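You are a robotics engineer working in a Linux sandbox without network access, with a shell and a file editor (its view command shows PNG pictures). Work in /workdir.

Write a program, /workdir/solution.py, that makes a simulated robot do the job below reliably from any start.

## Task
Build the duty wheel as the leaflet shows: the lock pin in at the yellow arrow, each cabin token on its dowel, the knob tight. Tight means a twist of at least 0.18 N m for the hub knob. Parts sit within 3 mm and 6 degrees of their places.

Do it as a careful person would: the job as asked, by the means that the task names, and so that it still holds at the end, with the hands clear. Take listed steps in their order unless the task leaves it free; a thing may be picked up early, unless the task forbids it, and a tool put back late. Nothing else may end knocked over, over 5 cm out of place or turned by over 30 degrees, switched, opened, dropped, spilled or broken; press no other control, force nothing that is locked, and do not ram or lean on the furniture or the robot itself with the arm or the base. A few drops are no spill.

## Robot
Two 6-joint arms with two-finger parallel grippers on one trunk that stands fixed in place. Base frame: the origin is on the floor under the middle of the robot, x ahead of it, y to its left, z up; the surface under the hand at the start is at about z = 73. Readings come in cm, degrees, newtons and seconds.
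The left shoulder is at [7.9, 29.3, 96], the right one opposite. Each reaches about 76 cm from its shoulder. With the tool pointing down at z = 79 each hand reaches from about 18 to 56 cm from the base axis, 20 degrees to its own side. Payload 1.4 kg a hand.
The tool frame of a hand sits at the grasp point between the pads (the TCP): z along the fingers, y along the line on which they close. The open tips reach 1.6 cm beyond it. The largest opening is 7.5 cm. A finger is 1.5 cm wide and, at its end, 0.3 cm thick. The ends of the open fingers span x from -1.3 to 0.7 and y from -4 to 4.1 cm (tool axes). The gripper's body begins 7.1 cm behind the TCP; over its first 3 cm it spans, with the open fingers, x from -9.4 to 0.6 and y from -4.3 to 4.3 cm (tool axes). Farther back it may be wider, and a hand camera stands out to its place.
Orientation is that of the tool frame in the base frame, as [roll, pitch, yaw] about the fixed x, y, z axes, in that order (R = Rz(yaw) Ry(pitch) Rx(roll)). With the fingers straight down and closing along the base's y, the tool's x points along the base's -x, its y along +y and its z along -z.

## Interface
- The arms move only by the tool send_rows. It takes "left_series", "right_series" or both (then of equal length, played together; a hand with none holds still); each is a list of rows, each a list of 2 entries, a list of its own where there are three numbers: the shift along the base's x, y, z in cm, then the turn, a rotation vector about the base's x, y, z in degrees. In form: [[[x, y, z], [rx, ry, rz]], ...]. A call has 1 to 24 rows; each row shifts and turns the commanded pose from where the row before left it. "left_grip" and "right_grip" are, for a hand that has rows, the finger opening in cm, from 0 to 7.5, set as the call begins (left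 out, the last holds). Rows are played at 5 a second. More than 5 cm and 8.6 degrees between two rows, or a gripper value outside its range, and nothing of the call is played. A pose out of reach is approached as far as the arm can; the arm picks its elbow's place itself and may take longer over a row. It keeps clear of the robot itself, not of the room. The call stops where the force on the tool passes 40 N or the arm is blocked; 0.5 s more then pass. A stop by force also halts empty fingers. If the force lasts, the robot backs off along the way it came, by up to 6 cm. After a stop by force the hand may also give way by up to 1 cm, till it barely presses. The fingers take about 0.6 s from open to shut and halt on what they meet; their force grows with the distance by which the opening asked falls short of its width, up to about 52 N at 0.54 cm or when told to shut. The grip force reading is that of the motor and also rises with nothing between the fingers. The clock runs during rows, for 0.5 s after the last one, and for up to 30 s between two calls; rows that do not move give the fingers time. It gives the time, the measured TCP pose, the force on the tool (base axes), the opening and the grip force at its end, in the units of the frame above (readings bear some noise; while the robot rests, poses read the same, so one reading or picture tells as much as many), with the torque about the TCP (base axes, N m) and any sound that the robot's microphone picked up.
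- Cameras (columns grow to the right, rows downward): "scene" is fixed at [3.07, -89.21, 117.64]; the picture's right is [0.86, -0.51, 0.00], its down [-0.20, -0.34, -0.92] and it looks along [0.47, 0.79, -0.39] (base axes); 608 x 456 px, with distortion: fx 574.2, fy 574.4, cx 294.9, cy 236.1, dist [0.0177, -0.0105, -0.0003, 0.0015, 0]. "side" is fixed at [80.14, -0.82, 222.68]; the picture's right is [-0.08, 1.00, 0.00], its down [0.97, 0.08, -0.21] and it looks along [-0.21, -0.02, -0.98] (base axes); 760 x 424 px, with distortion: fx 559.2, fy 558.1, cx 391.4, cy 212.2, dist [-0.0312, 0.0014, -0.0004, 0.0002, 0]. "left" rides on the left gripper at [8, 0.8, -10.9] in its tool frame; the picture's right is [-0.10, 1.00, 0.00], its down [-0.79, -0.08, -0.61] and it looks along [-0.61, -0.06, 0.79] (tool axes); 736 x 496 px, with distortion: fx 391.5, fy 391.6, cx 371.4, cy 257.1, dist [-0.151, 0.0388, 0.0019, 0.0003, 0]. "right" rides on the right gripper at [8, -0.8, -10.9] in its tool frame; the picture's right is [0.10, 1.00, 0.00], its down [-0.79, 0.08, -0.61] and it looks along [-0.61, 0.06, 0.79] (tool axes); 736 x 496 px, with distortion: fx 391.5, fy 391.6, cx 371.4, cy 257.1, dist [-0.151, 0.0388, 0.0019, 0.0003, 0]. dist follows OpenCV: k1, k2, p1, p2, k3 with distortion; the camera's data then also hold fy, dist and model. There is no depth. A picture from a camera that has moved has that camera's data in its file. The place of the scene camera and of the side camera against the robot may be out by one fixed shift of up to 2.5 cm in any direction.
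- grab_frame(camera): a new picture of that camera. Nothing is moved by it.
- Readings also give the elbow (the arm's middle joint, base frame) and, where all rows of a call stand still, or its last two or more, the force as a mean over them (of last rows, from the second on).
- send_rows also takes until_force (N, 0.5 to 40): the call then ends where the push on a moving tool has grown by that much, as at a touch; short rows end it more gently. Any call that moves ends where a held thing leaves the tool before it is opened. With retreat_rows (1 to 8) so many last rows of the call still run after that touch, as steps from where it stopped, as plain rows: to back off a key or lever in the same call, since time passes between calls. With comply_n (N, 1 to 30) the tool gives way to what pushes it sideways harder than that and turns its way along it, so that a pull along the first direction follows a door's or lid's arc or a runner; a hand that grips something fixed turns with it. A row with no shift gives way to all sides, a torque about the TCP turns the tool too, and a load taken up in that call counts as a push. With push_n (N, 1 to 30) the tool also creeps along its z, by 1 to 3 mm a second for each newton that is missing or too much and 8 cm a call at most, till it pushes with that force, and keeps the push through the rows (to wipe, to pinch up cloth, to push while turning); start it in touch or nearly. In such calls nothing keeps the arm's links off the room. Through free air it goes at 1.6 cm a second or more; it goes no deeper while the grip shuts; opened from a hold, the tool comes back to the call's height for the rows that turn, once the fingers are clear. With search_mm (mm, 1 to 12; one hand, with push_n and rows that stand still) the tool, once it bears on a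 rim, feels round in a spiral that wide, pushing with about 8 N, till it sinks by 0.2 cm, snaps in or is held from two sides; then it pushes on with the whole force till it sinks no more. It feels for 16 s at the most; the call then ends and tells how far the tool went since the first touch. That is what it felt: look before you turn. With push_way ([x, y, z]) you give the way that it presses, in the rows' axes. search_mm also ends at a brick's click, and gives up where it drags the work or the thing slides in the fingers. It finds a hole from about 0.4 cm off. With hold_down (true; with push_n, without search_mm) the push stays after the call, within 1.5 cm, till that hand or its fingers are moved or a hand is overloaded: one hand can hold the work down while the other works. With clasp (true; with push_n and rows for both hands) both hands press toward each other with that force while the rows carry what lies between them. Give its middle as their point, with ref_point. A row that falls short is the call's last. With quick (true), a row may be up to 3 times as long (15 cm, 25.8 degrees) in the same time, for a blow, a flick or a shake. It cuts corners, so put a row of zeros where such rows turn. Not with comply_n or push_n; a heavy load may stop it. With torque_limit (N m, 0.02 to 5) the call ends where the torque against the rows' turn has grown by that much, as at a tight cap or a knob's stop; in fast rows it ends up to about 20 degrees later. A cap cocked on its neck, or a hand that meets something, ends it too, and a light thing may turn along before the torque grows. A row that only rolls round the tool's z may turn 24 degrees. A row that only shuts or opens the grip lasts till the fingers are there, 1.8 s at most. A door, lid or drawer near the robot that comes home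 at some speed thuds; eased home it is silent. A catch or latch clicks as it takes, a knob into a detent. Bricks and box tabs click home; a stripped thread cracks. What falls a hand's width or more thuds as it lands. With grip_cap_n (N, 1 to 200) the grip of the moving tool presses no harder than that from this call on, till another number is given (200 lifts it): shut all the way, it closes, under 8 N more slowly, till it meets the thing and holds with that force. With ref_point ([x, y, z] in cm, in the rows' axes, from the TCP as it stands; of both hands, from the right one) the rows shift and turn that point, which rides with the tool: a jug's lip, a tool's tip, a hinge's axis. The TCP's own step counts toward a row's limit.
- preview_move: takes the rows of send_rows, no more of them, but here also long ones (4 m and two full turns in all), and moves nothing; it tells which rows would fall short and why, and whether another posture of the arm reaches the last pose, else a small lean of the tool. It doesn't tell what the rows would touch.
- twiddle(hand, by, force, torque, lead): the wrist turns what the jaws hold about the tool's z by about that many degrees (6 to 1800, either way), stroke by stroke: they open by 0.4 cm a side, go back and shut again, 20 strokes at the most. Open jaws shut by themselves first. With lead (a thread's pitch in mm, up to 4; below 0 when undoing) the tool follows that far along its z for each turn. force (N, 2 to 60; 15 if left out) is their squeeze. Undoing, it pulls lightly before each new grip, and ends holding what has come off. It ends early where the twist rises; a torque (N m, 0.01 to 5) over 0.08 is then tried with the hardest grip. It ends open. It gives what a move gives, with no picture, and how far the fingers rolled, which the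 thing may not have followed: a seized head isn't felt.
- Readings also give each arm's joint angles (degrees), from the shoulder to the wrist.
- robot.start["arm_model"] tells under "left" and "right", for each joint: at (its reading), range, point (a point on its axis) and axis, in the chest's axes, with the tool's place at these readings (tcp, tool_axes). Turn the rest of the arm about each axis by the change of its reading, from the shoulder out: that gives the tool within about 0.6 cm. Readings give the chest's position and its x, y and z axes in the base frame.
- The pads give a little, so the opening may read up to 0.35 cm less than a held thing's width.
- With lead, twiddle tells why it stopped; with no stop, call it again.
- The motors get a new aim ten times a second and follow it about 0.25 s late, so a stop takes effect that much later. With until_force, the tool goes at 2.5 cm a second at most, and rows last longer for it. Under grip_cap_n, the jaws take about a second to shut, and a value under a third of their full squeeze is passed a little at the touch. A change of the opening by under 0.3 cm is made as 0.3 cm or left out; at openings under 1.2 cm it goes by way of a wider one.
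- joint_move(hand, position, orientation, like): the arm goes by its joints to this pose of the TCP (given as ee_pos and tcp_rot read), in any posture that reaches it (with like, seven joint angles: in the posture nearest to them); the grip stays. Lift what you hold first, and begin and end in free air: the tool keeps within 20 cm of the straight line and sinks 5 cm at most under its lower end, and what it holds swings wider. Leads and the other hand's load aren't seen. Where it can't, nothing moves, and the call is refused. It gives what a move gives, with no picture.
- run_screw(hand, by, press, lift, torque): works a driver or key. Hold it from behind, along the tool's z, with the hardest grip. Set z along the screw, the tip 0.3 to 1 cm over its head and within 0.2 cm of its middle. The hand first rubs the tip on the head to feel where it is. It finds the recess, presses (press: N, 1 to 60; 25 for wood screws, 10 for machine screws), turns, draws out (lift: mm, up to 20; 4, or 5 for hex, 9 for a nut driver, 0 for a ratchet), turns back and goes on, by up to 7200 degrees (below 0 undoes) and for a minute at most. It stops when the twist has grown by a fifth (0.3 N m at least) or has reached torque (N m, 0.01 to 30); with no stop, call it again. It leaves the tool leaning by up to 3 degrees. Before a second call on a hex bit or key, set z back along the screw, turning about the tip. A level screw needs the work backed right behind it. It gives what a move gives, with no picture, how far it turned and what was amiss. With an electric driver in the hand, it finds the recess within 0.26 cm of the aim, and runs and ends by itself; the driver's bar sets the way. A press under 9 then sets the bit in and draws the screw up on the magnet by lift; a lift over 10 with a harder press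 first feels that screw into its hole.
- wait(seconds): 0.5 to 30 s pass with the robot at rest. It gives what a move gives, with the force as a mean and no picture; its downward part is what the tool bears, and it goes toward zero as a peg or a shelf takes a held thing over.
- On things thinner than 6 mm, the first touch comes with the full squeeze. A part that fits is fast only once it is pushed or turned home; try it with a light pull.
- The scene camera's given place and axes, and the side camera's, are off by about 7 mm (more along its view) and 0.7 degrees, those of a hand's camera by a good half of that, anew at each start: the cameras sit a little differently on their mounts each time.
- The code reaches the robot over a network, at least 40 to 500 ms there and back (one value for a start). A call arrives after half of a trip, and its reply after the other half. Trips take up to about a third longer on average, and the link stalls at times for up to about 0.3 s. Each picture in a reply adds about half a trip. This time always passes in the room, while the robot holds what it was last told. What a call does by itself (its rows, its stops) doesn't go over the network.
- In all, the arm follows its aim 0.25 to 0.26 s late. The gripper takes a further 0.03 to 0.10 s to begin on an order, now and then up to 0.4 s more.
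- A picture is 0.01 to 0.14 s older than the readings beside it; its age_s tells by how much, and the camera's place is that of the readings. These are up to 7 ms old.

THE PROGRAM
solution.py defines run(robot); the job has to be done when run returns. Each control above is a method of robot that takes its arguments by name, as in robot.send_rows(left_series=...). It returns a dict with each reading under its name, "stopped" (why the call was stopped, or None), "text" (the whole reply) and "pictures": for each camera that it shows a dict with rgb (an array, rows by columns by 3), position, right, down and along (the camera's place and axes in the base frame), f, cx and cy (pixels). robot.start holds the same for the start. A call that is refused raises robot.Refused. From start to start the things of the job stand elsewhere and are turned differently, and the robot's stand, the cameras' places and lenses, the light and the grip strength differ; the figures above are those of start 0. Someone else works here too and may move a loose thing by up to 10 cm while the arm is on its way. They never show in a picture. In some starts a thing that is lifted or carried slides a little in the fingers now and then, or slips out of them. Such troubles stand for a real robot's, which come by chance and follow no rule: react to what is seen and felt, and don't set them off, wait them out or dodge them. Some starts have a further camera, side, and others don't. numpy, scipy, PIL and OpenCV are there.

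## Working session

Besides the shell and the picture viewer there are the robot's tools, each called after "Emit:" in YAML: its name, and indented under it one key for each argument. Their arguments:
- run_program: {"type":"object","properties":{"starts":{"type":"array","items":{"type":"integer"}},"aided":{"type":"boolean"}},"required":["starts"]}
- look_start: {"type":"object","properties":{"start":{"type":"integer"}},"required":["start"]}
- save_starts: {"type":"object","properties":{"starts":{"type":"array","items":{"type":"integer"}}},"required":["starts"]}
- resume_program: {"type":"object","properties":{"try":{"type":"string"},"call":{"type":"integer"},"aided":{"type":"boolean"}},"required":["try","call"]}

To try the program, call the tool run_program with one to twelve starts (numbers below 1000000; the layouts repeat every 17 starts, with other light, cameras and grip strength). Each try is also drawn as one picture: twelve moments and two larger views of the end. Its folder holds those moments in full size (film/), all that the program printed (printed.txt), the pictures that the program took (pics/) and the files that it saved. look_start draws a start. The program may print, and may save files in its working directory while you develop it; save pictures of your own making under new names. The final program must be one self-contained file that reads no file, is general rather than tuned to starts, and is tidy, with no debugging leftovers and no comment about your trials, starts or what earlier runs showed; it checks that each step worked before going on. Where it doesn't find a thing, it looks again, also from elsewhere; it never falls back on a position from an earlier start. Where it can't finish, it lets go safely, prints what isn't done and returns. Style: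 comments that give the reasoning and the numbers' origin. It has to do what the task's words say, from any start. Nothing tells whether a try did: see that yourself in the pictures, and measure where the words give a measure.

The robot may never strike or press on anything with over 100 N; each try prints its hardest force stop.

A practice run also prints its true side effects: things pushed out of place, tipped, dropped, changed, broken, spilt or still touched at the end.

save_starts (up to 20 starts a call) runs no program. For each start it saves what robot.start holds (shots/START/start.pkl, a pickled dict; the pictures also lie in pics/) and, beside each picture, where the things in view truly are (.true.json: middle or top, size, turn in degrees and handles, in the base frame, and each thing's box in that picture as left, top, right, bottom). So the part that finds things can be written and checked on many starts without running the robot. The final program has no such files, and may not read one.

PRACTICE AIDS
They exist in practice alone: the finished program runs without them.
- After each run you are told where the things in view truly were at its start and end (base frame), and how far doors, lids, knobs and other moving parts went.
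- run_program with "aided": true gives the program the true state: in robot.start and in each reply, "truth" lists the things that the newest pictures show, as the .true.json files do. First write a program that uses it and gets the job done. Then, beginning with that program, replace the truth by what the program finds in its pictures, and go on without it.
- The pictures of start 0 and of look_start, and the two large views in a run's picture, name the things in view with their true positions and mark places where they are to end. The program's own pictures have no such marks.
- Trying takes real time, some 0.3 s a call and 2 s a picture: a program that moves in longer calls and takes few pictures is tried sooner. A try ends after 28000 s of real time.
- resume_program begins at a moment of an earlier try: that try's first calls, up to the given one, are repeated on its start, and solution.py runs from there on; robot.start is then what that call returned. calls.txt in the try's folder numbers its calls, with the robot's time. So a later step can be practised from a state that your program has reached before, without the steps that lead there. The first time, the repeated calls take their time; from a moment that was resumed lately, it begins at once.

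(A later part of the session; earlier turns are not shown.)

View /workdir/w/a.png

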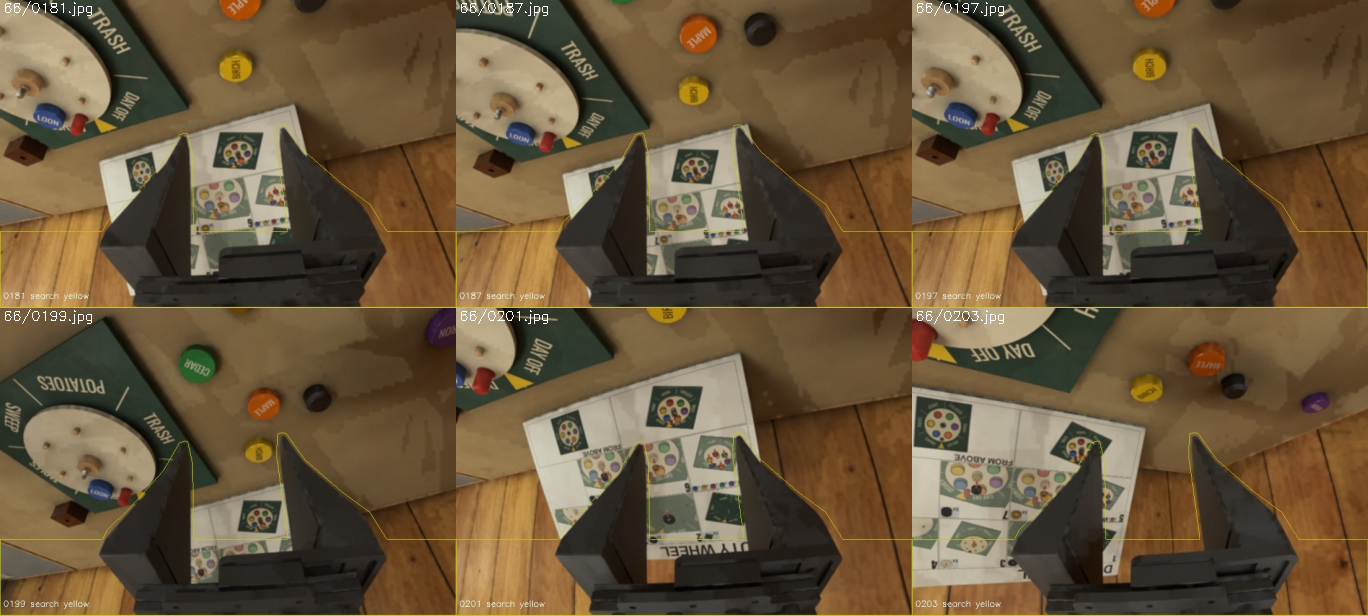

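```bash
cd /workdir && wc -l src/*.py && cat src/10_base.py src/20_view.py
```

```text
  154 src/10_base.py
  253 src/20_view.py
  205 src/30_things.py
  290 src/40_hand.py
   63 src/50_calibrate.py
  112 src/60_plan.py
  275 src/70_job.py
  586 src/80_work.py
 1938 total
"""Build the duty wheel: spacer, disc, lock pin, six tokens, collar, knob."""
import collections
import copy
import functools
import itertools
from dataclasses import dataclass, replace

import cv2
import numpy as np
from scipy.optimize import least_squares
from scipy.spatial.transform import Rotation

TABLE = 73.0
UP = np.array([0.0, 0.0, 1.0])


class Trouble(Exception):
    """A step went wrong in a way that a new look and a new attempt may mend."""


# ---------------------------------------------------------------- rotations

def turn(vector):
    """Matrix of a rotation vector in degrees."""
    return cv2.Rodrigues(np.radians(np.asarray(vector, float)))[0]


def turn_of(matrix):
    """Rotation vector of a matrix, in degrees."""
    return Rotation.from_matrix(matrix).as_rotvec(degrees=True)


def rot_x(a):
    return turn([a, 0, 0])


def rot_y(a):
    return turn([0, a, 0])


def rot_z(a):
    return turn([0, 0, a])


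def wrap(angle):
    return (angle + 180) % 360 - 180


def norm(vector):
    return float(np.linalg.norm(vector))


def heading(vector):
    return float(np.degrees(np.arctan2(vector[1], vector[0])))


def angle_between(a, b):
    return float(np.degrees(np.arctan2(norm(np.cross(a, b)), np.dot(a, b))))


def turn_onto(a, b):
    """Smallest rotation that takes the unit vector a to the unit vector b."""
    axis = np.cross(a, b)
    return turn(axis / (norm(axis) + 1e-12) * angle_between(a, b))


class Pose:
    """Where a thing stands; after a fit also how many and which share of its edges were found."""

    def __init__(self, place, axes=np.eye(3)):
        self.place, self.axes = np.array(place, float), axes
        self.share, self.count, self.score = 0.0, 0, 0.0

    def at(self, points):
        return np.asarray(points, float) @ self.axes.T + self.place

    def local(self, points):
        return (np.asarray(points, float) - self.place) @ self.axes

    def __mul__(self, other):
        return Pose(self.at(other.place), self.axes @ other.axes)

    def inverse(self):
        return Pose(-self.place @ self.axes, self.axes.T)

    @property
    def yaw(self):
        return heading(self.axes[:, 0])

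    @property
    def lean(self):
        return angle_between(self.axes[:, 2], UP)


# --------------------------------------------------------------- kinematics
# Lengths and ranges are those of robot.start["arm_model"].  The six angles are
# counted alike for both arms: base, shoulder, elbow, wrist pitch, wrist swing, roll.

SHOULDER = {"left": np.array([6.0, 30.0, 96.0]), "right": np.array([6.0, -30.0, 96.0])}
UPPER_ARM, FOREARM, WRIST, TOOL = 26.4, np.array([24.5, 0, 6.0]), 7.4, np.array([4.4, 0, 16.63])
DOWN = np.diag([-1.0, 1.0, -1.0])
# A few degrees inside the stops, and the elbow 13 degrees short of straight, so that
# there is room for the command to lead the joint by its friction.
Q_LOW = np.array([-100.0, -80.0, 27.0, -83.0, -80.0, -113.0])
Q_HIGH = np.array([100.0, 110.0, 168.0, 83.0, 80.0, 113.0])


def tool_axes(yaw, pitch):
    """Fingers down, their tips tilted by pitch toward the heading yaw."""
    return rot_z(yaw) @ rot_y(-pitch) @ DOWN


def forward(shoulder, q):
    slope = q[1] + q[2] - 90
    hand = rot_y(slope + q[3] - 90)
    wrist = rot_y(q[1])[:, 2] * UPPER_ARM + rot_y(slope) @ FOREARM - hand[:, 2] * WRIST + [2, 0, 0]
    base = rot_z(q[0])
    axes = base @ hand @ rot_x(q[4]) @ rot_z(q[5]) @ DOWN
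    return Pose(shoulder + base @ wrist + axes @ TOOL, axes)


def inverse(shoulder, place, axes):
    """Joint angles for a tool pose, or None where the arm is too short."""
    wrist = place - axes @ TOOL - shoulder
    base = heading(wrist)
    m = rot_z(-base) @ axes @ DOWN
    hand = np.degrees(np.arctan2(m[0, 2], m[2, 2]))
    swing = np.degrees(np.arcsin(np.clip(-m[1, 2], -1, 1)))
    roll = np.degrees(np.arctan2(m[1, 0], m[1, 1]))
    x, _, z = rot_z(-base) @ wrist + rot_y(hand)[:, 2] * WRIST - [2, 0, 0]
    fore = norm(FOREARM)
    c = (x * x + z * z - UPPER_ARM ** 2 - fore ** 2) / (2 * UPPER_ARM * fore)
    if abs(c) > 1:
        return None
    bend = np.arccos(c)
    lift = np.degrees(np.arctan2(x, z) - np.arctan2(fore * np.sin(bend), UPPER_ARM + fore * c))
    elbow = np.degrees(bend + np.arctan2(FOREARM[2], FOREARM[0]))
    return np.array([base, lift, elbow, hand - lift - elbow + 180, swing, roll])


def change(a, b):
    """Shift (cm) and turn (degrees) from one pose to another, as six numbers."""
    return np.r_[b.place - a.place, turn_of(b.axes @ a.axes.T)]


def sag(q):
    """Degrees by which their weight bends upper arm and hand down, unseen by the motors (from camera views)."""
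    return np.array([0, 0.5, 0, 1.6, 0, 0]) * np.sin(np.radians([0, q[1], 0, 180 - q[1:4].sum(), 0, 0]))


def true_shoulder(side, offsets):
    """However far its joints are out, an arm reads its tool's place right in one posture: the one it was zeroed in."""
    zeroed = np.array([-5.0 if side == "left" else 5.0, 29, 85, 66, 0, 0])
    return forward(SHOULDER[side], zeroed).place - forward(0, zeroed + offsets + sag(zeroed)).place


# ----------------------------------------------------------------- pictures

# The table in cells of half a centimetre; rows run along y, columns along x.
CELL = 0.5
GRID = np.stack(np.meshgrid(np.arange(10, 100, CELL), np.arange(-75, 75, CELL), [0.0]), -1)[:, :, 0]


class View:
    """A picture with the pose of its camera; the colours are balanced on the table's."""

    def __init__(self, picture, camera):
        self.place, self.axes = camera.place, camera.axes
        self.focal = np.array([picture["f"], picture.get("fy", picture["f"])])
        self.middle = np.array([picture["cx"], picture["cy"]])
        self.dist = np.array(picture.get("dist", [0] * 5), float)
        # The slight blur takes out most of the grain and leaves edges where they are.
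        self.rgb = cv2.GaussianBlur(np.float32(picture["rgb"]), (0, 0), 0.7)
        self.hidden = np.zeros(self.rgb.shape[:2], np.float32)
        self.masks = {}

    def within(self, frame):
        """The same view, with the camera's pose given in another frame."""
        other = copy.copy(self)
        other.place, other.axes = frame.local(self.place), frame.axes.T @ self.axes
        return other

    def screened(self, mask):
        """The same view, with more of it hidden."""
        other = copy.copy(self)
        other.hidden = np.maximum(self.hidden, mask)
        return other

    def project(self, points):
        c = (np.asarray(points, float) - self.place) @ self.axes
        depth = np.maximum(c[..., 2], 1e-3)
        x, y = np.clip(c[..., 0] / depth, -3, 3), np.clip(c[..., 1] / depth, -3, 3)
        r = np.minimum(x * x + y * y, 3)
        k1, k2, p1, p2 = self.dist[:4]
        g = 1 + k1 * r + k2 * r * r
        return np.stack([x * g + 2 * p1 * x * y + p2 * (r + 2 * x * x),
                         y * g + 2 * p2 * x * y + p1 * (r + 2 * y * y)], -1) * self.focal + self.middle

    def on_level(self, pixel, z):
        """Where a pixel's ray meets the level z; None if it does not."""
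        lens = np.array([[self.focal[0], 0, self.middle[0]], [0, self.focal[1], self.middle[1]], [0, 0, 1]])
        flat = cv2.undistortPointsIter(np.array([[pixel]], float), lens, self.dist, None, None, (3, 30, 1e-8))
        ray = self.axes @ np.r_[flat.ravel(), 1]
        return self.place + ray * (z - self.place[2]) / ray[2] if ray[2] < -0.05 else None

    def sees(self, points):
        pixels = self.project(points)
        height, width = self.hidden.shape
        inside = ((pixels > 4) & (pixels < [width - 5, height - 5])).all(-1)
        ahead = (np.asarray(points) - self.place) @ self.axes[:, 2] > 3
        return inside & ahead & (sample(self.hidden, pixels) < 0.5)

    def mask(self, colour):
        if colour not in self.masks:
            self.masks[colour] = np.float32(COLOURS[colour](*self.channels()))
        return self.masks[colour]

    def contrast(self, colour):
        if (colour,) not in self.masks:
            self.masks[(colour,)] = sum(share * channel for share, channel in zip(CONTRAST[colour], self.channels()))
        return self.masks[(colour,)]

    def channels(self):
        """Red over green, blue over green and brightness, as logarithms."""
        if "channels" not in self.masks:
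            r, g, b = cv2.split(np.log(self.rgb + 10))
            self.masks["channels"] = (r - g, b - g, (r + g + b) / 3)
        return self.masks["channels"]

    def lightness(self, channel=0):
        """Logarithm of one channel: its steps are the same in light and in shade."""
        if channel not in self.masks:
            self.masks[channel] = np.log(self.rgb[..., channel] + 20)
        return self.masks[channel]

    def plan(self, image, z):
        """The image as seen from straight above on the level z, and which cells are in view."""
        cells = GRID + z * UP
        return sample(image, self.project(cells)), self.sees(cells)


# The table is scaled to this colour.  The classes are drawn round the clusters that the
# materials then form in View.channels, with room for shade and glare.
TABLE_RGB = np.array([125.0, 100.0, 65.0])
COLOURS = {
    "red": lambda r, b, y: (r > 0.45) & (r + b > 0.27) & (b < 0.05),
    "orange": lambda r, b, y: (b < -0.75) & (r > np.minimum(0.45 - 0.14 * b, 0.66)) & (r < 1) & (y > 3.5),
    "yellow": lambda r, b, y: (b < -0.8) & (r < 0.38) & (r > 0),
    "green": lambda r, b, y: (r < -0.08) & (b < -0.42),
    "blue": lambda r, b, y: (b > 0.15) & (r < 0.1),
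    "purple": lambda r, b, y: (b > 0.12) & (r > 0.22),
    "brass": lambda r, b, y: (b < -0.72) & (r > 0.25) & (r < 0.7),
    "black": lambda r, b, y: (r > -0.04) & (r < 0.42) & (b < 0.1) & ((b > -0.4) | (y < 3.6))
                             & (y < 4.12 + 1.5 * np.maximum(b + 0.28, 0)),
    "board": lambda r, b, y: (r < -0.05) & (b > -0.4) & (b < 0) & (y < 4.8),
    "cream": lambda r, b, y: (r > -0.1) & (r < 0.26) & (b > -0.34) & (b < -0.14) & (y > 4.5),
    "paper": lambda r, b, y: (np.abs(r) < 0.2) & (b > -0.22) & (y > 4.75),
    "table": lambda r, b, y: (r > 0.08) & (r < 0.36) & (b < -0.32) & (b > -0.6) & (y > 4.1),
}
# Mixtures of the same channels that are higher on a part than on table, board or disc, shaded or not.
CONTRAST = {"red": (1, 0.3, 0), "orange": (0.5, -0.7, 0), "yellow": (0, -1, 0), "green": (-0.8, -0.5, 0),
            "blue": (-0.4, 0.9, 0), "purple": (0.4, 0.9, 0), "brass": (0, -0.8, -0.5), "black": (0.5, 0.3, -1)}
# Parts put on earlier that such a mixture does not tell from the part in hand.
LOOKALIKES = {"red": ["pin"], "orange": ["yellow"], "collar": ["yellow", "orange"], "knob": ["red", "purple", "pin"]}


def sample(image, pixels):
    flat = np.float32(pixels).reshape(-1, 2)
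    padded = np.resize(flat, (len(flat) // 1024 + 1, 1024, 2))  # remap wants a map of modest sides
    values = cv2.remap(image, padded, None, cv2.INTER_LINEAR, borderMode=cv2.BORDER_REPLICATE)
    return values.reshape((-1,) + image.shape[2:])[:len(flat)].reshape(pixels.shape[:-1] + image.shape[2:])


def find_edges(view, marks, pixels, normals, reach):
    """How far along each normal the key image falls by more than floor, to a fraction of a pixel."""
    t = np.arange(-reach - 1, reach + 1.01, 0.5)
    profile = sample(marks.key, pixels[:, None] + normals[:, None] * t[:, None])
    fall, t, floor = profile[:, :-4] - profile[:, 4:], t[2:-2], marks.floor
    # A near edge that is clear enough beats a stronger one farther off.
    best = (np.minimum(fall, 4 * floor + 0.2 * fall) * np.exp(-0.5 * (t / reach) ** 2)).argmax(1)
    offset, found = t[best], fall[np.arange(len(best)), best] > floor
    s = np.arange(-2.5, 2.51, 0.5)
    between = s[1:] - 0.25
    for _ in range(2):  # the middle of the colour change, which no threshold biases
        colours = sample(view.rgb, pixels[:, None] + normals[:, None] * (offset[:, None] + s)[..., None])
        change = (np.diff(colours, axis=1) * (colours[:, 8] - colours[:, 2])[:, None]).sum(-1)
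        weight = np.maximum(change, 0) ** 2 * np.exp(-0.5 * (between / 1.8) ** 2) + 1e-9
        offset = offset + weight @ between / weight.sum(1)
    return offset, found & (np.abs(offset) < reach + 1)


@dataclass
class Marks:
    """Points on a thing's edges, in its own frame, and the image in which those edges show.

    Seen from the camera, the key image is higher by floor or more on the left of the tangents.
    """

    points: np.ndarray
    tangents: np.ndarray
    key: np.ndarray
    floor: float
    weight: float = 1.0

    def moved(self, pose):
        return replace(self, points=pose.at(self.points), tangents=self.tangents @ pose.axes.T)

    def without(self, view, pose, hidden):
        shown = sample(hidden, view.project(pose.at(self.points))) < 0.5
        return replace(self, points=self.points[shown], tangents=self.tangents[shown])


def match_edges(view, pose, marks, reach, covered):
    """For each visible mark: its point, the edge found for it, the normal there and a weight."""
    rows = []
    for m in marks:
        world = pose.at(m.points)
        shown = view.sees(world)
        if covered is not None:
            shown &= sample(covered, view.project(world)) < 0.5
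        if not shown.any():
            continue
        pixels = view.project(world[shown])
        along = view.project(world[shown] + 0.01 * m.tangents[shown] @ pose.axes.T) - pixels
        normals = along[:, ::-1] * [-1, 1] / (np.linalg.norm(along, axis=1, keepdims=True) + 1e-12)
        offset, found = find_edges(view, m, pixels, normals, reach)
        rows.append(np.c_[m.points[shown], pixels + normals * offset[:, None], normals, found * m.weight])
    return np.vstack(rows) if rows else np.zeros((0, 8))


def fit(view, guess, marks_for, leeway, reaches, covered=None):
    """Move a model until its marks lie on the picture's edges.

    leeway is how far the guess may be out: three shifts in cm, three turns in degrees.
    Edges are sought within each of the reaches (pixels) in turn.
    """
    pose, swell = Pose(guess.place, guess.axes), 0.0
    # Blur and shade move all edges outward or inward by some 0.3 pixels.  That is fitted as
    # a seventh number, or it would be taken for a change of distance.
    prior = 1 / np.r_[leeway, 0.3] ** 2
    for reach in reaches:
        rows = match_edges(view, pose, marks_for(pose), reach, covered)
        if len(rows) < 6:
            return Pose(guess.place, guess.axes)
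        points, targets, normals, weights = rows[:, :3], rows[:, 3:5], rows[:, 5:7], rows[:, 7]
        for _ in range(4):
            world = pose.at(points)
            pixels = view.project(world)
            miss = ((targets - pixels) * normals).sum(1) - swell
            slope = np.stack([((view.project(world + e) - pixels) * normals).sum(1) * 1000
                              for e in np.eye(3) / 1000], 1)
            slope = np.c_[slope, np.radians(np.cross(world - pose.place, slope)), np.ones(len(rows))]
            # Edges more than half the reach off are most likely another thing's.
            w = weights / (1 + (2 * miss / reach) ** 2) ** 2 / (reach / 4) ** 2
            step = np.linalg.solve(slope.T @ (slope * w[:, None]) + np.diag(prior),
                                   slope.T @ (w * miss) + prior * np.r_[change(pose, guess), -swell])
            pose.place, pose.axes, swell = pose.place + step[:3], turn(step[3:6]) @ pose.axes, swell + step[6]
    good = (weights > 0) & (np.abs(miss) < 1.5)
    pose.count, pose.share = int(good.sum()), float(good.mean())
    pose.rows, pose.miss, pose.swell = rows, miss, swell  # DEV
    return pose


def line(a, b, count):
    a, b = np.array(a, float), np.array(b, float)
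    return a + np.outer((np.arange(count) + 0.5) / count, b - a), np.tile((b - a) / norm(b - a), (count, 1))


def circle(radius, z, count, middle=(0, 0)):
    a = np.arange(count) * 2 * np.pi / count
    return (np.c_[middle[0] + radius * np.cos(a), middle[1] + radius * np.sin(a), np.full(count, z)],
            np.c_[-np.sin(a), np.cos(a), np.zeros(count)])


def joined(pieces):
    return np.vstack([p[0] for p in pieces]), np.vstack([p[1] for p in pieces])


def lathe(profile, middle=(0, 0), count=72):
    """Points on a round thing with this profile of (radius, height)."""
    return np.vstack([circle(radius, z, count, middle)[0] for radius, z in profile])


def outline(view, pose, profile, middle=(0, 0), spacing=4.0):
    """Points and tangents, some pixels apart, on the outline of a convex round thing."""
    points = lathe(profile, middle)
    c = (pose.at(points) - view.place) @ view.axes
    flat = c[:, :2] / np.maximum(c[:, 2:], 0.5) * view.focal
    hull = cv2.convexHull(np.float32(flat), clockwise=True, returnPoints=False).ravel()
    hull = np.r_[hull, hull[0]]
    run = np.r_[0, np.cumsum(np.linalg.norm(np.diff(flat[hull], axis=0), axis=1))]
    at = np.linspace(0, run[-1], int(np.clip(run[-1] / spacing, 16, 160)), endpoint=False)
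    piece = np.searchsorted(run, at, side="right") - 1
    start, way = points[hull[piece]], points[hull[piece + 1]] - points[hull[piece]]
    part = (at - run[piece]) / (run[piece + 1] - run[piece])
    return start + way * part[:, None], way / np.linalg.norm(way, axis=1, keepdims=True)


def paint(view, canvas, points):
    """Fill the convex shape of these points into a mask."""
    if ((points - view.place) @ view.axes[:, 2]).max() > 1:
        cv2.fillConvexPoly(canvas, cv2.convexHull(np.int32(view.project(points).round())), 1)
    return canvas


def grown(mask, pixels):
    return cv2.dilate(mask, cv2.getStructuringElement(cv2.MORPH_ELLIPSE, (2 * pixels + 1,) * 2))
```

```bash
cd /workdir && cat src/80_work.py
```

```text
THREAD = 0.125  # the knob sinks by so many cm a turn
KNOB_ON = 4.8  # its foot's height over the board when it has only been set on the stud
# Sideways shifts (cm) of the tries to enter a part.  Its chamfer takes up 0.14, so rings 0.17 apart leave no gap.
TRIES = [rot_z(angle) @ [radius, 0, 0] for radius, angles in
         ((0, (0, 0)), (0.17, (0, 180, 60, 240, 120, 300)), (0.34, range(0, 360, 40))) for angle in angles]
ROCKING = [np.array([x, y, 0]) for x, y in ((0, 0), (0, 1), (0, 1), (0, 0), (0, -1), (0, -1), (0, 0),
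                                            (1, 0), (1, 0), (0, 0), (-1, 0), (-1, 0), (0, 0))]


class Job(Table):
    """Picking parts up and putting them on the wheel."""

    def __init__(self, robot):
        super().__init__(robot)
        self.grasp = None  # the one in use
        self.failures = []  # the grasps that came to nothing
        self.near = None  # where the part in work was last
        self.aligned = self.tight = self.audited = False
        self.knob_height = KNOB_ON

    # ---- planning

    def grasps(self, name):
        """All grasps of a part with their costs.  Upright is best; the more like a failed one, the worse."""
        for hand, pitch in itertools.product(self.hands, PITCHES):
            failed = sum(0.4 + 0.6 * (abs(grasp.pitch - pitch) < 6) for grasp in self.failures
                         if grasp.name == name and grasp.hand is hand)
            yield abs(pitch) / 30 + max(failed - 1, 0), Grasp(hand, name, pitch)

    def routes(self, name, start, end):
        """Cost, grasp and the two yaws of each way to take a part from one place to another."""
        solids = self.solids(name)
        for cost, grasp in self.grasps(name):
            takes = grasp.stances(start, solids, grasp.opening, grasp.rise)
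            puts = grasp.stances(end, solids, grasp.width + 1.1, ENTRY[name] - SEAT[name] + 2) if takes else []
            for (take, take_yaw), (put, put_yaw) in itertools.product(takes, puts):
                yield cost + take + put, grasp, take_yaw, put_yaw

    def plan(self, name):
        """The best route to the part's seat, or else to a clear spot from which there is a good one.

        Returns the route and that spot, or None if there is no way.
        """
        part, seat = self.loose[name], self.board.at(self.seat(name))
        start = np.r_[part.place[:2], self.level_at(part.place)]

        def cost(route):
            # The disc is best turned to the arrow on its way; what is left has to be turned on the stud.
            return route[0] + (name == "disc") * abs(wrap(part.yaw + route[3] - route[2] - self.board.yaw)) / 60

        def best(a, b):
            return min(self.routes(name, a, b), key=cost, default=(np.inf,))

        direct = best(start, seat)
        options = [(direct[0], direct, None)]
        if direct[0] > 4.5:
            for spot in self.clear_spots(name):
                first = best(start, spot)
                if first[0] < np.inf:
                    options.append((0.5 * first[0] + best(spot, seat)[0] + 2.5, first, spot))
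        total, route, spot = min(options, key=lambda option: option[0])
        return (route, spot) if total < np.inf else None

    def above(self, hand, point, place, axes, rise):
        """Joints for a pose so high over a place, drawn back toward the shoulder as far as reach demands."""
        back = rot_z(hand.bearing(place)) @ [-1, 0, 0]
        for distance in np.arange(0, 8, 0.5):
            q = hand.joints_for(point, place + rise * UP + distance * back, axes)
            if q is not None:
                return q
        raise Trouble(f"the {hand.side} hand cannot get over its work")

    # ---- taking and leaving

    def lift(self, hand, point, straight, rise):
        """Take a point of the tool straight up until clear, then on to the whole rise."""
        place, axes = hand.pose.at(point), hand.pose.axes
        path = [hand.reach(point, place + height * UP, axes) for height in np.arange(0.3, straight + 0.5, 0.8)]
        end = self.above(hand, point, place, axes, max(rise, straight + 1))
        hand.follow(path + joint_path(path[-1], end)[1:])

    def sight(self, view, name, leeway):
        """A loose part where it was last seen, give or take the leeway, or else wherever it now is nearby."""
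        guess = self.loose.pop(name)
        if name == "disc":
            pose = fit_disc(view, guess, (leeway, leeway, 0.2, 0.4, 0.4, 4))
            pose.score = pose.share
        else:
            nearer = [silhouette(view, pose, PROFILE[other]) for other, pose in self.loose.items()
                      if other != "disc" and norm(pose.place - view.place) < norm(guess.place - view.place)]
            clear = view.screened(grown(sum(nearer, np.zeros_like(view.hidden)), 6))
            pose = max((fit_part(clear, guess, name, leeway, (20, 12, 7, 4, 2.5, 2)[skip:]) for skip in range(3)),
                       key=lambda pose: pose.score + 0.3 * pose.share)
        if pose.score < 0.72:
            nearby = [other for other in self.spot(view, name) if norm(other.place - guess.place) < 16]
            pose = nearby[0] if nearby else pose
        keep(f"{name} {pose.score:.2f}", view, pose)
        if pose.score < 0.42 and pose.share < 0.75:  # the hand's own shadow can leave nothing but the outline
            raise Trouble(f"the {name} is not where it was")
        self.loose[name] = pose
        return pose

    def approach(self, grasp, yaw, opening):
        """Come over a part and look at it; False if it or a neighbour has been moved since the plan was made."""
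        hand, name = grasp.hand, grasp.name
        self.give_way_to(hand)
        self.travel(hand, self.above(hand, grasp.foot, self.loose[name].place, grasp.axes(yaw), 6.5), opening)
        before = dict(self.loose)
        view = hand.look()
        self.refresh(view)
        part = self.sight(view, name, 1.0)
        trace("far", part.place, part.score)
        return all(norm(pose.place - before[other].place) < 2 for other, pose in self.loose.items()
                   if norm(pose.place - part.place) < 18)

    def pick(self, grasp, yaw):
        hand, name, axes = grasp.hand, grasp.name, grasp.axes(yaw)
        part = self.loose[name]
        for height, slack in ((0.7, 0), (0, 1), (0, 1), (0, 1), (0, 1.3), (0, 1.3), (0, 1.7), (0, 2.2)):
            hand.lower(grasp.foot, part.place + height * UP, axes, grasp.rise - height)
            last, part = part, self.sight(hand.look(), name, 0.4)
            if norm(part.place - last.place) > 1.2:
                raise Trouble(f"the {name} has been moved")
            miss = (part.place - hand.pose.at(grasp.foot)) @ rot_z(yaw)
            trace("near", part.place, part.score, "miss", miss + height * UP, "J3 %.0f" % hand.q[2])
            if (np.abs(miss) < slack * np.array([0.22, 0.3, 0.17])).all():
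                break
            if height or -0.6 < miss[2] < grasp.height - 0.05:  # the tips touch neither table nor part
                hand.learn()
        else:
            raise Trouble(f"the fingers do not get round the {name}")
        if not hand.shut(grasp.width, 45):
            raise Trouble(f"the fingers missed the {name}")
        grasp.held, grasp.origin = hand.pose.inverse() * part, (part.place, yaw)
        grasp.held.place[1] = 0
        del self.loose[name]
        self.lift(grasp.hand, grasp.foot, 3 if name == "pin" else 1.5, 6)
        self.feel(grasp)

    def feel(self, grasp):
        """The fingers go on closing when a part has slipped out of them."""
        if grasp.hand.opening < grasp.width - 0.6:
            raise Trouble(f"the {grasp.name} has slipped out")

    def release(self, grasp):
        """Take the push off first, or the hand would spring on as it lets go."""
        grasp.hand.grip(None, 2)
        grasp.hand.grip(grasp.width + 1.1, 4)
        grasp.held = None
        self.lift(grasp.hand, grasp.foot, grasp.rise - 1, 6)

    def carry(self, grasp, place, yaw, rise):
        load = grasp.held.at(lathe(PROFILE[grasp.name] + SHANK * (grasp.name == "pin"), count=24))
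        self.travel(grasp.hand, self.above(grasp.hand, grasp.held.place, place, grasp.axes(yaw), rise), load=load)

    def see_held(self, grasp, view, covered=None):
        """Measure how the part sits in the fingers; returns its pose in this view."""
        name, local, last = grasp.name, view.within(view.tool), grasp.held
        self.feel(grasp)

        def refit(slide, swing, reach):
            # The pads centre and square the part, but it can slide along them and swing about their axis.
            leeway = [slide, slide / 4, slide, 3 * slide, swing, 3 * slide]
            return fit(local, last, lambda pose: part_marks(local, pose, name), leeway,
                       [r for r in (30, 16, 9, 6, 4, 2.5, 2) if r <= reach], covered)

        def merit(pose):
            # A wide search may catch an edge or a shadow behind the part, so the farther it leads, the better it has to do.
            return pose.share - 0.35 * norm(pose.place - last.place) - 0.03 * angle_between(pose.axes[:, 2], last.axes[:, 2])

        if name == "disc":
            best = fit_disc(local, last, [0.3] * 3 + [2, 2, 3])
        else:
            best = max((refit(0.25, swing, reach) for swing in (0.05, 4) for reach in (4, 9, 16, 30)), key=merit)
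            if grasp.measured:  # it seldom moves, and shadows near the seat would only blur what is known
                still = refit(1e-3, 1e-3, 2)
                best = best if merit(best) > still.share + 0.15 else still
        keep(f"held {best.share:.2f} {best.count}", view, best)
        grasp.held, grasp.measured = best, best.share > 0.8 or grasp.measured
        trace("  held", grasp.held.place - grasp.foot, "up", turn_of(turn_onto(grasp.axes(0).T @ UP, grasp.held.axes[:, 2]))[:2], best.share, best.count)
        return view.tool * best

    def set_down(self, grasp, spot, yaw):
        hand, name = grasp.hand, grasp.name
        self.carry(grasp, spot, yaw, 5)
        view = hand.look()
        part = self.see_held(grasp, view)
        axes = turn_onto(part.axes[:, 2], UP) @ view.tool.axes
        hand.rehearse(grasp.held.place, spot, axes)
        hand.lower(grasp.held.place, spot, axes, 2.5, 0.3)
        self.loose[name] = Pose([*hand.pose.at(grasp.held.place)[:2], spot[2]], rot_z((hand.pose * grasp.held).yaw))
        self.release(grasp)
        self.sight(hand.look(), name, 0.5)

    def draw_near(self, name):
        """Drag a part that lies at the end of the arm's reach, with the shut fingertips pressed on its top."""
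        part = self.loose[name]
        hand = self.nearest_first(part.place)[0]
        yaw, outer = hand.bearing(part.place), 1 if hand.side == "left" else -1
        # Rolled a quarter turn, the hand has its camera beside it instead of below, and reaches 4 cm farther.
        axes, tip = tool_axes(yaw, 52) @ rot_z(90 * outer), np.array([0.1, -0.3 * outer, 1.7])
        inward = rot_z(yaw) @ [-1, 0, 0]
        self.give_way_to(hand)
        self.travel(hand, self.above(hand, tip, part.place + 3 * inward, axes, 8), 3.0)
        top = self.sight(hand.look(), name, 1.0).place + HEIGHT[name] * UP
        places = [top + inward * distance for distance in np.arange(0, PROFILE[name][-1][0] - 0.3, 0.2)]
        place = next((place for place in places if hand.joints_for(tip, place, axes) is not None), None)
        if place is None:
            raise Trouble(f"the {name} is out of reach")
        hand.shut(0, 20)
        hand.rehearse(tip, place, axes)
        keep("drag", hand.look())
        hand.lower(tip, place, axes, 2.5, 1.2)  # the arm gives 3 N for each centimetre
        keep("drag", hand.look())
        trace("drag", hand.pose.at(tip) - place, hand.reply[hand.side + "_ft_force"], hand.q)
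        hand.follow([hand.reach(tip, place - 1.2 * UP + distance * inward, axes) for distance in 7 * eased(10)])
        keep("drag", hand.look())
        trace("drag", hand.pose.at(tip) - place, hand.reply[hand.side + "_ft_force"], hand.q)
        self.loose[name] = Pose(part.place + 6.5 * inward, part.axes)
        self.lift(hand, tip, 1, 6)

    # ---- putting on

    def lookalikes(self, view, name):
        """The stretch of the picture where a part shows no edge, because a like colour lies behind it."""
        covered = np.zeros_like(view.hidden)
        if name == "pin":
            covered += silhouette(view, self.board * self.disc, [(1.3, 0.5), (1.3, 0.9)], LOCK[:2])
        for other in set(LOOKALIKES.get(name, ())) & set(self.built):
            covered += silhouette(view, self.board * Pose(self.seat(other)), PROFILE[other])
        return grown(covered, 4)

    def aim(self, grasp, wheel=None, touched=True):
        """One look at part and wheel: the wheel's pose, the part's foot on it, and tool axes that set it upright."""
        view = grasp.hand.look()
        part = self.see_held(grasp, view, self.lookalikes(view, grasp.name))
        if wheel is None:
            wheel = self.locate(view, grown(silhouette(view, part, PROFILE[grasp.name]), 4), touched)
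        trace("  at", (wheel.local(part.place) - self.seat(grasp.name)) @ wheel.axes.T, "lean", angle_between(part.axes[:, 2], wheel.axes[:, 2]),
              "wheel", wheel.place, wheel.lean, wheel.share, wheel.count, "F", grasp.hand.reply[grasp.hand.side + "_ft_force"], "J3 %.0f" % grasp.hand.q[2])
        return wheel, wheel.local(part.place), turn_onto(part.axes[:, 2], wheel.axes[:, 2]) @ view.tool.axes

    def enter(self, grasp, yaw, known=None):
        """Try the way down in the air until it ends true, then go on down it.

        A part that lands on the rim only rests there lightly, and is tried again a little aside.
        """
        hand, name = grasp.hand, grasp.name
        entry = np.r_[self.seat(name)[:2], ENTRY[name]]
        self.carry(grasp, self.board.at(entry), yaw, 2.8)
        wheel, foot, axes = self.aim(grasp, known, False)
        # The knob sinks by only 0.22 cm, so it is first set on the stud off centre, to see how high that reads.
        rim, drop, tries = (0, 0.11, [0.5 * grasp.axes(yaw)[:, 1], *TRIES]) if name == "knob" else (entry[2], 0.4, TRIES)
        # A part for the stud is taken past its step in the same go, while the hand still runs true.
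        sink = 0.7 if name == "knob" else entry[2] - STEP + 0.4 if entry[2] > STEP else 1.0
        for shift in tries:
            for _ in range(4):
                hand.rehearse(grasp.held.place, wheel.at(entry + shift), axes)
                wheel, foot, axes = self.aim(grasp, known, False)
                if norm((foot - entry - shift)[:2]) < 0.2 and abs(foot[2] - entry[2] - 0.7) < 0.35:
                    break
            hand.lower(grasp.held.place, wheel.at(entry + shift), axes, 2.5, sink)
            foot = self.aim(grasp, known)[1]
            if foot[2] < rim - drop:
                return wheel, foot[2], axes
            rim = max(rim, min(foot[2], entry[2] + 0.15))
            trace("MISSED")
< truncated lines 270-295 >
...p.name
        for _ in range(4):
            wheel, height, axes = self.enter(grasp, yaw, known)
            if name == "knob" or self.press_home(grasp, wheel, height, axes, known):
                turned = wrap((hand.pose * grasp.held).yaw - wheel.yaw)
                self.release(grasp)
                return turned
            self.lift(hand, grasp.held.place, BOARD_TOP + ENTRY[name] + 0.5 - (hand.pose * grasp.held).place[2], 0)
        raise Trouble(f"the {name} does not go home")

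    def seated(self, view, name):
        """The wheel's pose, and the height of the part's foot if the view shows it on its peg."""
        wheel, seat = self.locate(view), self.seat(name)
        if name == "knob":
            seat[2] = self.knob_height
        part = fit_part(view, wheel * Pose(seat), name, 0.07, (10, 6, 4, 2.5, 2), self.lookalikes(view, name))
        keep(f"done {part.score:.2f}", view, part)
        foot = wheel.local(part.place)
        trace("done", name, foot - seat, foot[2], part.score, part.share)
        return wheel, foot[2] if part.score > 0.45 and (np.abs(foot - seat) < 0.3).all() else None

    def in_place(self, name, view=None):
        """Whether a part is seen on its peg, in the view given or in one of four taken from elsewhere."""
        place = self.board.at(self.seat(name))
        others = filter(None, (self.overlook(hand, place, distance, yaw) for distance in (26, 32, 40)
                               for hand in self.nearest_first(place) for yaw in (0, 50)))
        views = itertools.chain(filter(None, [view]), itertools.islice(others, 4))
        return any(self.seated(seen, name)[1] is not None for seen in views)

    def check(self, name, view):
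        if not self.in_place(name, view):
            self.built.remove(name)
            self.dropped.add(name)
            self.near = self.board.at(self.seat(name))
            raise Trouble(f"the {name} did not stay in its place")

    # ---- the disc

    def measure_disc(self, view):
        """Fit board and disc each by itself, to learn how the disc is turned on its stud."""
        reaches = (14, 9, 6, 4, 2.5, 2)
        rough = fit(view, self.board * self.disc, lambda pose: mounted_rim_marks(view, pose), [0.5, 0.5, 0.3, 0.5, 0.5, 1], (25, 12, 6))
        disc = fit(view, rough * self.disc.inverse(), lambda pose: self.wheel_marks(view, pose)[1], [0.5, 0.5, 0.3, 0.5, 0.5, 3], reaches)
        board = fit(view, Pose(disc.place, self.board.axes), lambda pose: self.wheel_marks(view, pose)[0],
                    [0.15, 0.15, 0.25, 0.4, 0.4, 1.5], reaches)
        keep("disc", view, disc, board)
        seen = board.inverse() * disc * self.disc
        trace("disc", seen.place, seen.yaw, seen.lean, disc.share, disc.count, board.share, board.count)
        if min(disc.share, board.share) < 0.6 or norm(seen.place - SEAT["disc"] * UP) > 0.6:
            raise Trouble("the disc is not down on its stud")
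        self.board = Pose([*board.place[:2], BOARD_TOP], rot_z(board.yaw))
        self.disc = Pose(SEAT["disc"] * UP, rot_z(seen.yaw))
        return board * seen

    def twisting_stance(self, name):
        """The grasp that can turn a part on the stud through the widest angle, and its least and greatest yaw."""
        place, solids = self.board.at(self.seat(name)), self.solids(name)
        options = []
        for cost, grasp in self.grasps(name):
            yaws = sorted(yaw for cost, yaw in grasp.stances(place, solids, grasp.opening, grasp.rise) if cost < 2.4)
            for run in np.split(yaws, np.flatnonzero(np.diff(yaws) > 11) + 1):
                if len(run) > 4:
                    options.append((min(run[-1] - run[0], 150) - 30 * cost, grasp, run[0], run[-1]))
        if not options:
            raise Trouble(f"no hand can turn the {name}")
        return max(options, key=lambda option: option[0])[1:]

    def turn_disc(self):
        grasp, low, high = self.twisting_stance("disc")
        self.grasp, hand = grasp, grasp.hand
        self.give_way_to(hand)
        for _ in range(8):
            by = float(np.clip(-self.disc.yaw, low - high, high - low))
            yaw = (low + high - by) / 2
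            place = self.board.at(self.seat("disc"))
            self.travel(hand, self.above(hand, grasp.foot, place, grasp.axes(yaw), 7), grasp.opening, but="disc")
            disc = self.measure_disc(hand.look())
            self.aligned = abs(self.disc.yaw) < 0.7
            if self.aligned:
                return
            by = float(np.clip(-self.disc.yaw, low - high, high - low))
            hand.settle(grasp.foot, disc.place + 0.2 * UP, grasp.axes(yaw), 4.2)
            if not hand.shut(grasp.width, 20):
                raise Trouble("the fingers missed the hub")
            start = hand.pose
            hand.twist(grasp.foot, start.at(grasp.foot), start.axes, by, step=5)
            turned = turn_of(hand.pose.axes @ start.axes.T)[2]
            trace("turned", by, turned)
            self.disc = Pose(self.disc.place, rot_z(turned) @ self.disc.axes)
            self.release(grasp)
        raise Trouble("the red hole does not come to the arrow")

    # ---- the knob

    def see_knob(self, hand):
        """Where the knob's foot is.  Its height is reckoned from the turns, and corrected where it shows."""
        wheel, height = self.seated(hand.look(), "knob")
        if height is not None:
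            self.knob_height += 0.7 * (height - self.knob_height)
        return wheel.at(self.knob_height * UP)

    def screw_knob(self):
        """Run the knob down its thread stroke by stroke, then tighten it.

        The grip serves as a slip clutch.  At 8 N it lets go at some 0.15 N m, far too little to turn the board along.
        """
        grasp, low, high = self.twisting_stance("knob")
        self.grasp, hand = grasp, grasp.hand
        stroke, middle = min(high - low, 180), (low + high) / 2
        point = grasp.foot - 0.25 * grasp.axes(0).T @ UP  # a little higher than for carrying, well clear of the hub
        first, sink = grasp.axes(middle + stroke / 2), THREAD * stroke / 360 * UP
        trace("screw", hand.side, grasp.pitch, low, high)
        self.give_way_to(hand)
        self.travel(hand, self.above(hand, point, self.board.at(KNOB_ON * UP), first, 4.5), 5.4, but="knob")
        hand.settle(point, self.see_knob(hand), first, 3.2)
        # What the hand misses by at the start of a stroke, and how far the knob seems to move in the
        # course of one: that is the error left in the arm's calibration, and the stroke follows it.
        lead, drift = np.zeros(3), np.zeros(3)
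        for count in range(int(9 * 360 / stroke)):  # the knob needs 5.6 turns
            place = self.see_knob(hand)
            miss = place - hand.pose.at(point)
            trace("   miss", miss, "board", self.board.place, self.board.yaw)
            lead += 0.7 * miss * (count > 0)
            if norm(miss * [1, 1, 0.6]) > 0.55:
                self.lift(hand, point, 1.5, 0)
                hand.settle(point, place, first, 3.2)
            if not hand.shut(grasp.width, 8):
                raise Trouble("the fingers missed the knob")
            hand.twist(point, place, first, -stroke, drift - sink)
            trace("   stroke", drift, hand.pose.at(point) - place, "F", hand.reply[hand.side + "_ft_force"], "T", hand.reply[hand.side + "_wrist_torque"], hand.reply[hand.side + "_grasp_force"])
            hand.grip(5.4, 2)
            self.knob_height = max(self.knob_height - sink[2], SEAT["knob"])
            if count < 2:
                drift = (self.see_knob(hand) - place) * [1, 1, 0]
            if self.knob_height > SEAT["knob"] + 0.05 and count * stroke < 6 * 360:
                hand.twist(point, place + drift, rot_z(-stroke) @ first, stroke, lead - drift - sink)
                continue
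            for to, shift in ((grasp.axes(middle + 20), drift / 2), (first, lead - sink)):
                start = hand.pose
                hand.twist(point, start.at(point), start.axes, turn_of(to @ start.axes.T)[2], place + shift - start.at(point))
                if to is not first and self.tighten(grasp, point, place + shift, to):
                    return self.release(grasp)
        raise Trouble("the knob does not come tight")

    def tighten(self, grasp, point, place, axes):
        """Turn on in short steps with a firm grip; True if the twist then shows that the knob is tight.

        A seated knob's twist rises by 0.02 N m a degree, and at 0.6 the board would turn along.  Up to
        0.12 of the reading is the joints' friction, so it has to pass 0.33 for the 0.18 that is asked.
        """
        hand, twist = grasp.hand, 0.0
        if not hand.shut(grasp.width, 36):
            raise Trouble("the fingers missed the knob")
        for turned in range(0, 42, 6):
            hand.twist(point, place, rot_z(-turned) @ axes, -6, step=2.5)
            twist = max(twist, hand.reply[hand.side + "_wrist_torque"][2])
            trace("   TWIST", hand.reply[hand.side + "_wrist_torque"], "lag", turn_of(hand.pose.axes @ (rot_z(-turned - 6) @ axes).T), hand.reply[hand.side + "_grasp_force"])
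            if twist > 0.38 or turned >= 12 and twist < 0.17:
                break
        self.tight = twist > 0.33
        if self.tight:
            print(f"The knob was tightened to a reading of {twist:.2f} N m.")
        else:
            hand.grip(None, 2)
            hand.grip(5.4, 3)
        return self.tight

    # ---- the steps in their order

    def add(self, name):
        """Take the part one step toward its seat."""
        if name not in self.loose:
            if name in self.dropped and name != "disc" and self.in_place(name):
                return self.built.append(name)
            self.search(name, self.near)
        self.near = self.loose[name].place
        # Beyond 66 cm the elbow would be too straight to aim well.  The pin would topple if it were dragged.
        distance = min(hand.distance(self.near) for hand in self.hands) * (name not in ("pin", "disc"))
        plan = self.plan(name) if distance < 66 else None
        if plan is None:
            trace("=====", name, "DRAG")
            if distance < 52:
                raise Trouble(f"no hand can get at the {name}")
            return self.draw_near(name)
        route, spot = plan
        cost, grasp, take_yaw, put_yaw = route
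        self.grasp, hand, known = grasp, grasp.hand, None
        trace("=====", name, cost, hand.side, grasp.pitch, take_yaw, put_yaw, spot)
        if name == "disc" and spot is None:
            # The disc will hide the board from this hand's camera, so the way down is tried without it.
            self.give_way_to(hand)
            place = self.board.at(ENTRY[name] * UP)
            self.travel(hand, self.above(hand, grasp.foot, place, grasp.axes(put_yaw), 2.7), grasp.opening)
            hand.rehearse(grasp.foot, place, grasp.axes(put_yaw))
            known = self.locate(hand.look())
        if not self.approach(grasp, take_yaw, grasp.opening):
            return
        self.pick(grasp, take_yaw)
        if spot is not None:
            return self.set_down(grasp, spot, put_yaw)
        turned = self.put_on(grasp, put_yaw, known)
        self.built.append(name)
        if name == "disc":
            self.disc = Pose(SEAT[name] * UP, rot_z(turned))
            self.measure_disc(hand.look())
        else:
            self.check(name, hand.look())

    def audit(self):
        """A last look at what lies open, in case a hand has brushed it since."""
        hand = self.nearest_first(self.board.place)[0]
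        view = self.overlook(hand, self.board.at(0.4 * LOCK), 34)
        for name in ("pin", *TOKENS):
            self.check(name, view)
        self.audited = True

    def recover(self):
        """Get the hand clear and empty after a step has gone wrong."""
        grasp, self.grasp = self.grasp, None
        if grasp is not None:
            hand, name = grasp.hand, grasp.name
            self.failures.append(grasp)
            self.aligned &= name != "pin"
            holding = grasp.held is not None and hand.opening > grasp.width - 0.6
            if not holding:
                if grasp.held is not None:
                    self.near, grasp.held = hand.pose.at(grasp.foot), None
                    self.dropped.add(name)
                hand.grip(grasp.opening)
            foot = hand.pose.at(grasp.foot)
            on_stud = norm(self.board.local(foot)[:2]) < 3
            self.lift(grasp.hand, grasp.foot, max(BOARD_TOP + 5.5 - foot[2], 0.5) if on_stud else 3, 5)
            if holding:
                self.grasp = grasp
                self.set_down(grasp, *grasp.origin)
        for hand in self.hands:
            if hand.astray:
                self.park(hand)
                hand.regain()
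        if self.lost:
            self.find_wheel()

    def next_step(self):
        """What the leaflet asks for next, in words and as a call; None when the wheel is built."""
        if not self.surveyed:
            return "find the board and the parts", self.survey
        for name in ORDER:
            if name == "pin" and name not in self.built and not self.aligned:
                return "turn the red hole to the arrow", self.turn_disc
            if name not in self.built:
                return f"put on the {name}", functools.partial(self.add, name)
        if not self.tight:
            return "tighten the knob", self.screw_knob
        return None if self.audited else ("look the wheel over", self.audit)

    def attempt(self, action):
        """Run a step; False if it went wrong."""
        try:
            action()
            return True
        except (Trouble, self.robot.Refused) as trouble:
            trace("TROUBLE", trouble)
            print(f"Trouble: {trouble}.")
            return False

    def build(self):
        attempts = collections.Counter()
        while step := self.next_step():
            words, action = step
            attempts[words] += 1
            if attempts[words] > 9:
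                return
            self.grasp = None
            checkpoint(self, f"{words.split()[0]}_{words.split()[-1]}{attempts[words]}")
            if not self.attempt(action) and not any(self.attempt(self.recover) for _ in range(3)):
                return

    def finish(self):
        """Leave the hands empty and clear of the table, and tell what is not done."""
        for hand in self.hands:
            if self.grasp and self.grasp.held and self.grasp.hand is hand:
                self.attempt(functools.partial(self.release, self.grasp))
            self.attempt(functools.partial(self.park, hand))
        missing = [f"the {name} is not on" for name in ORDER if name not in self.built]
        missing += ["the knob is not tight"] * (not self.tight)
        print("Not done: " + ", ".join(missing) + "." if missing else "The duty wheel is built.")


def run(robot):
    job = Job(robot)
    job.build()
    job.finish()
```

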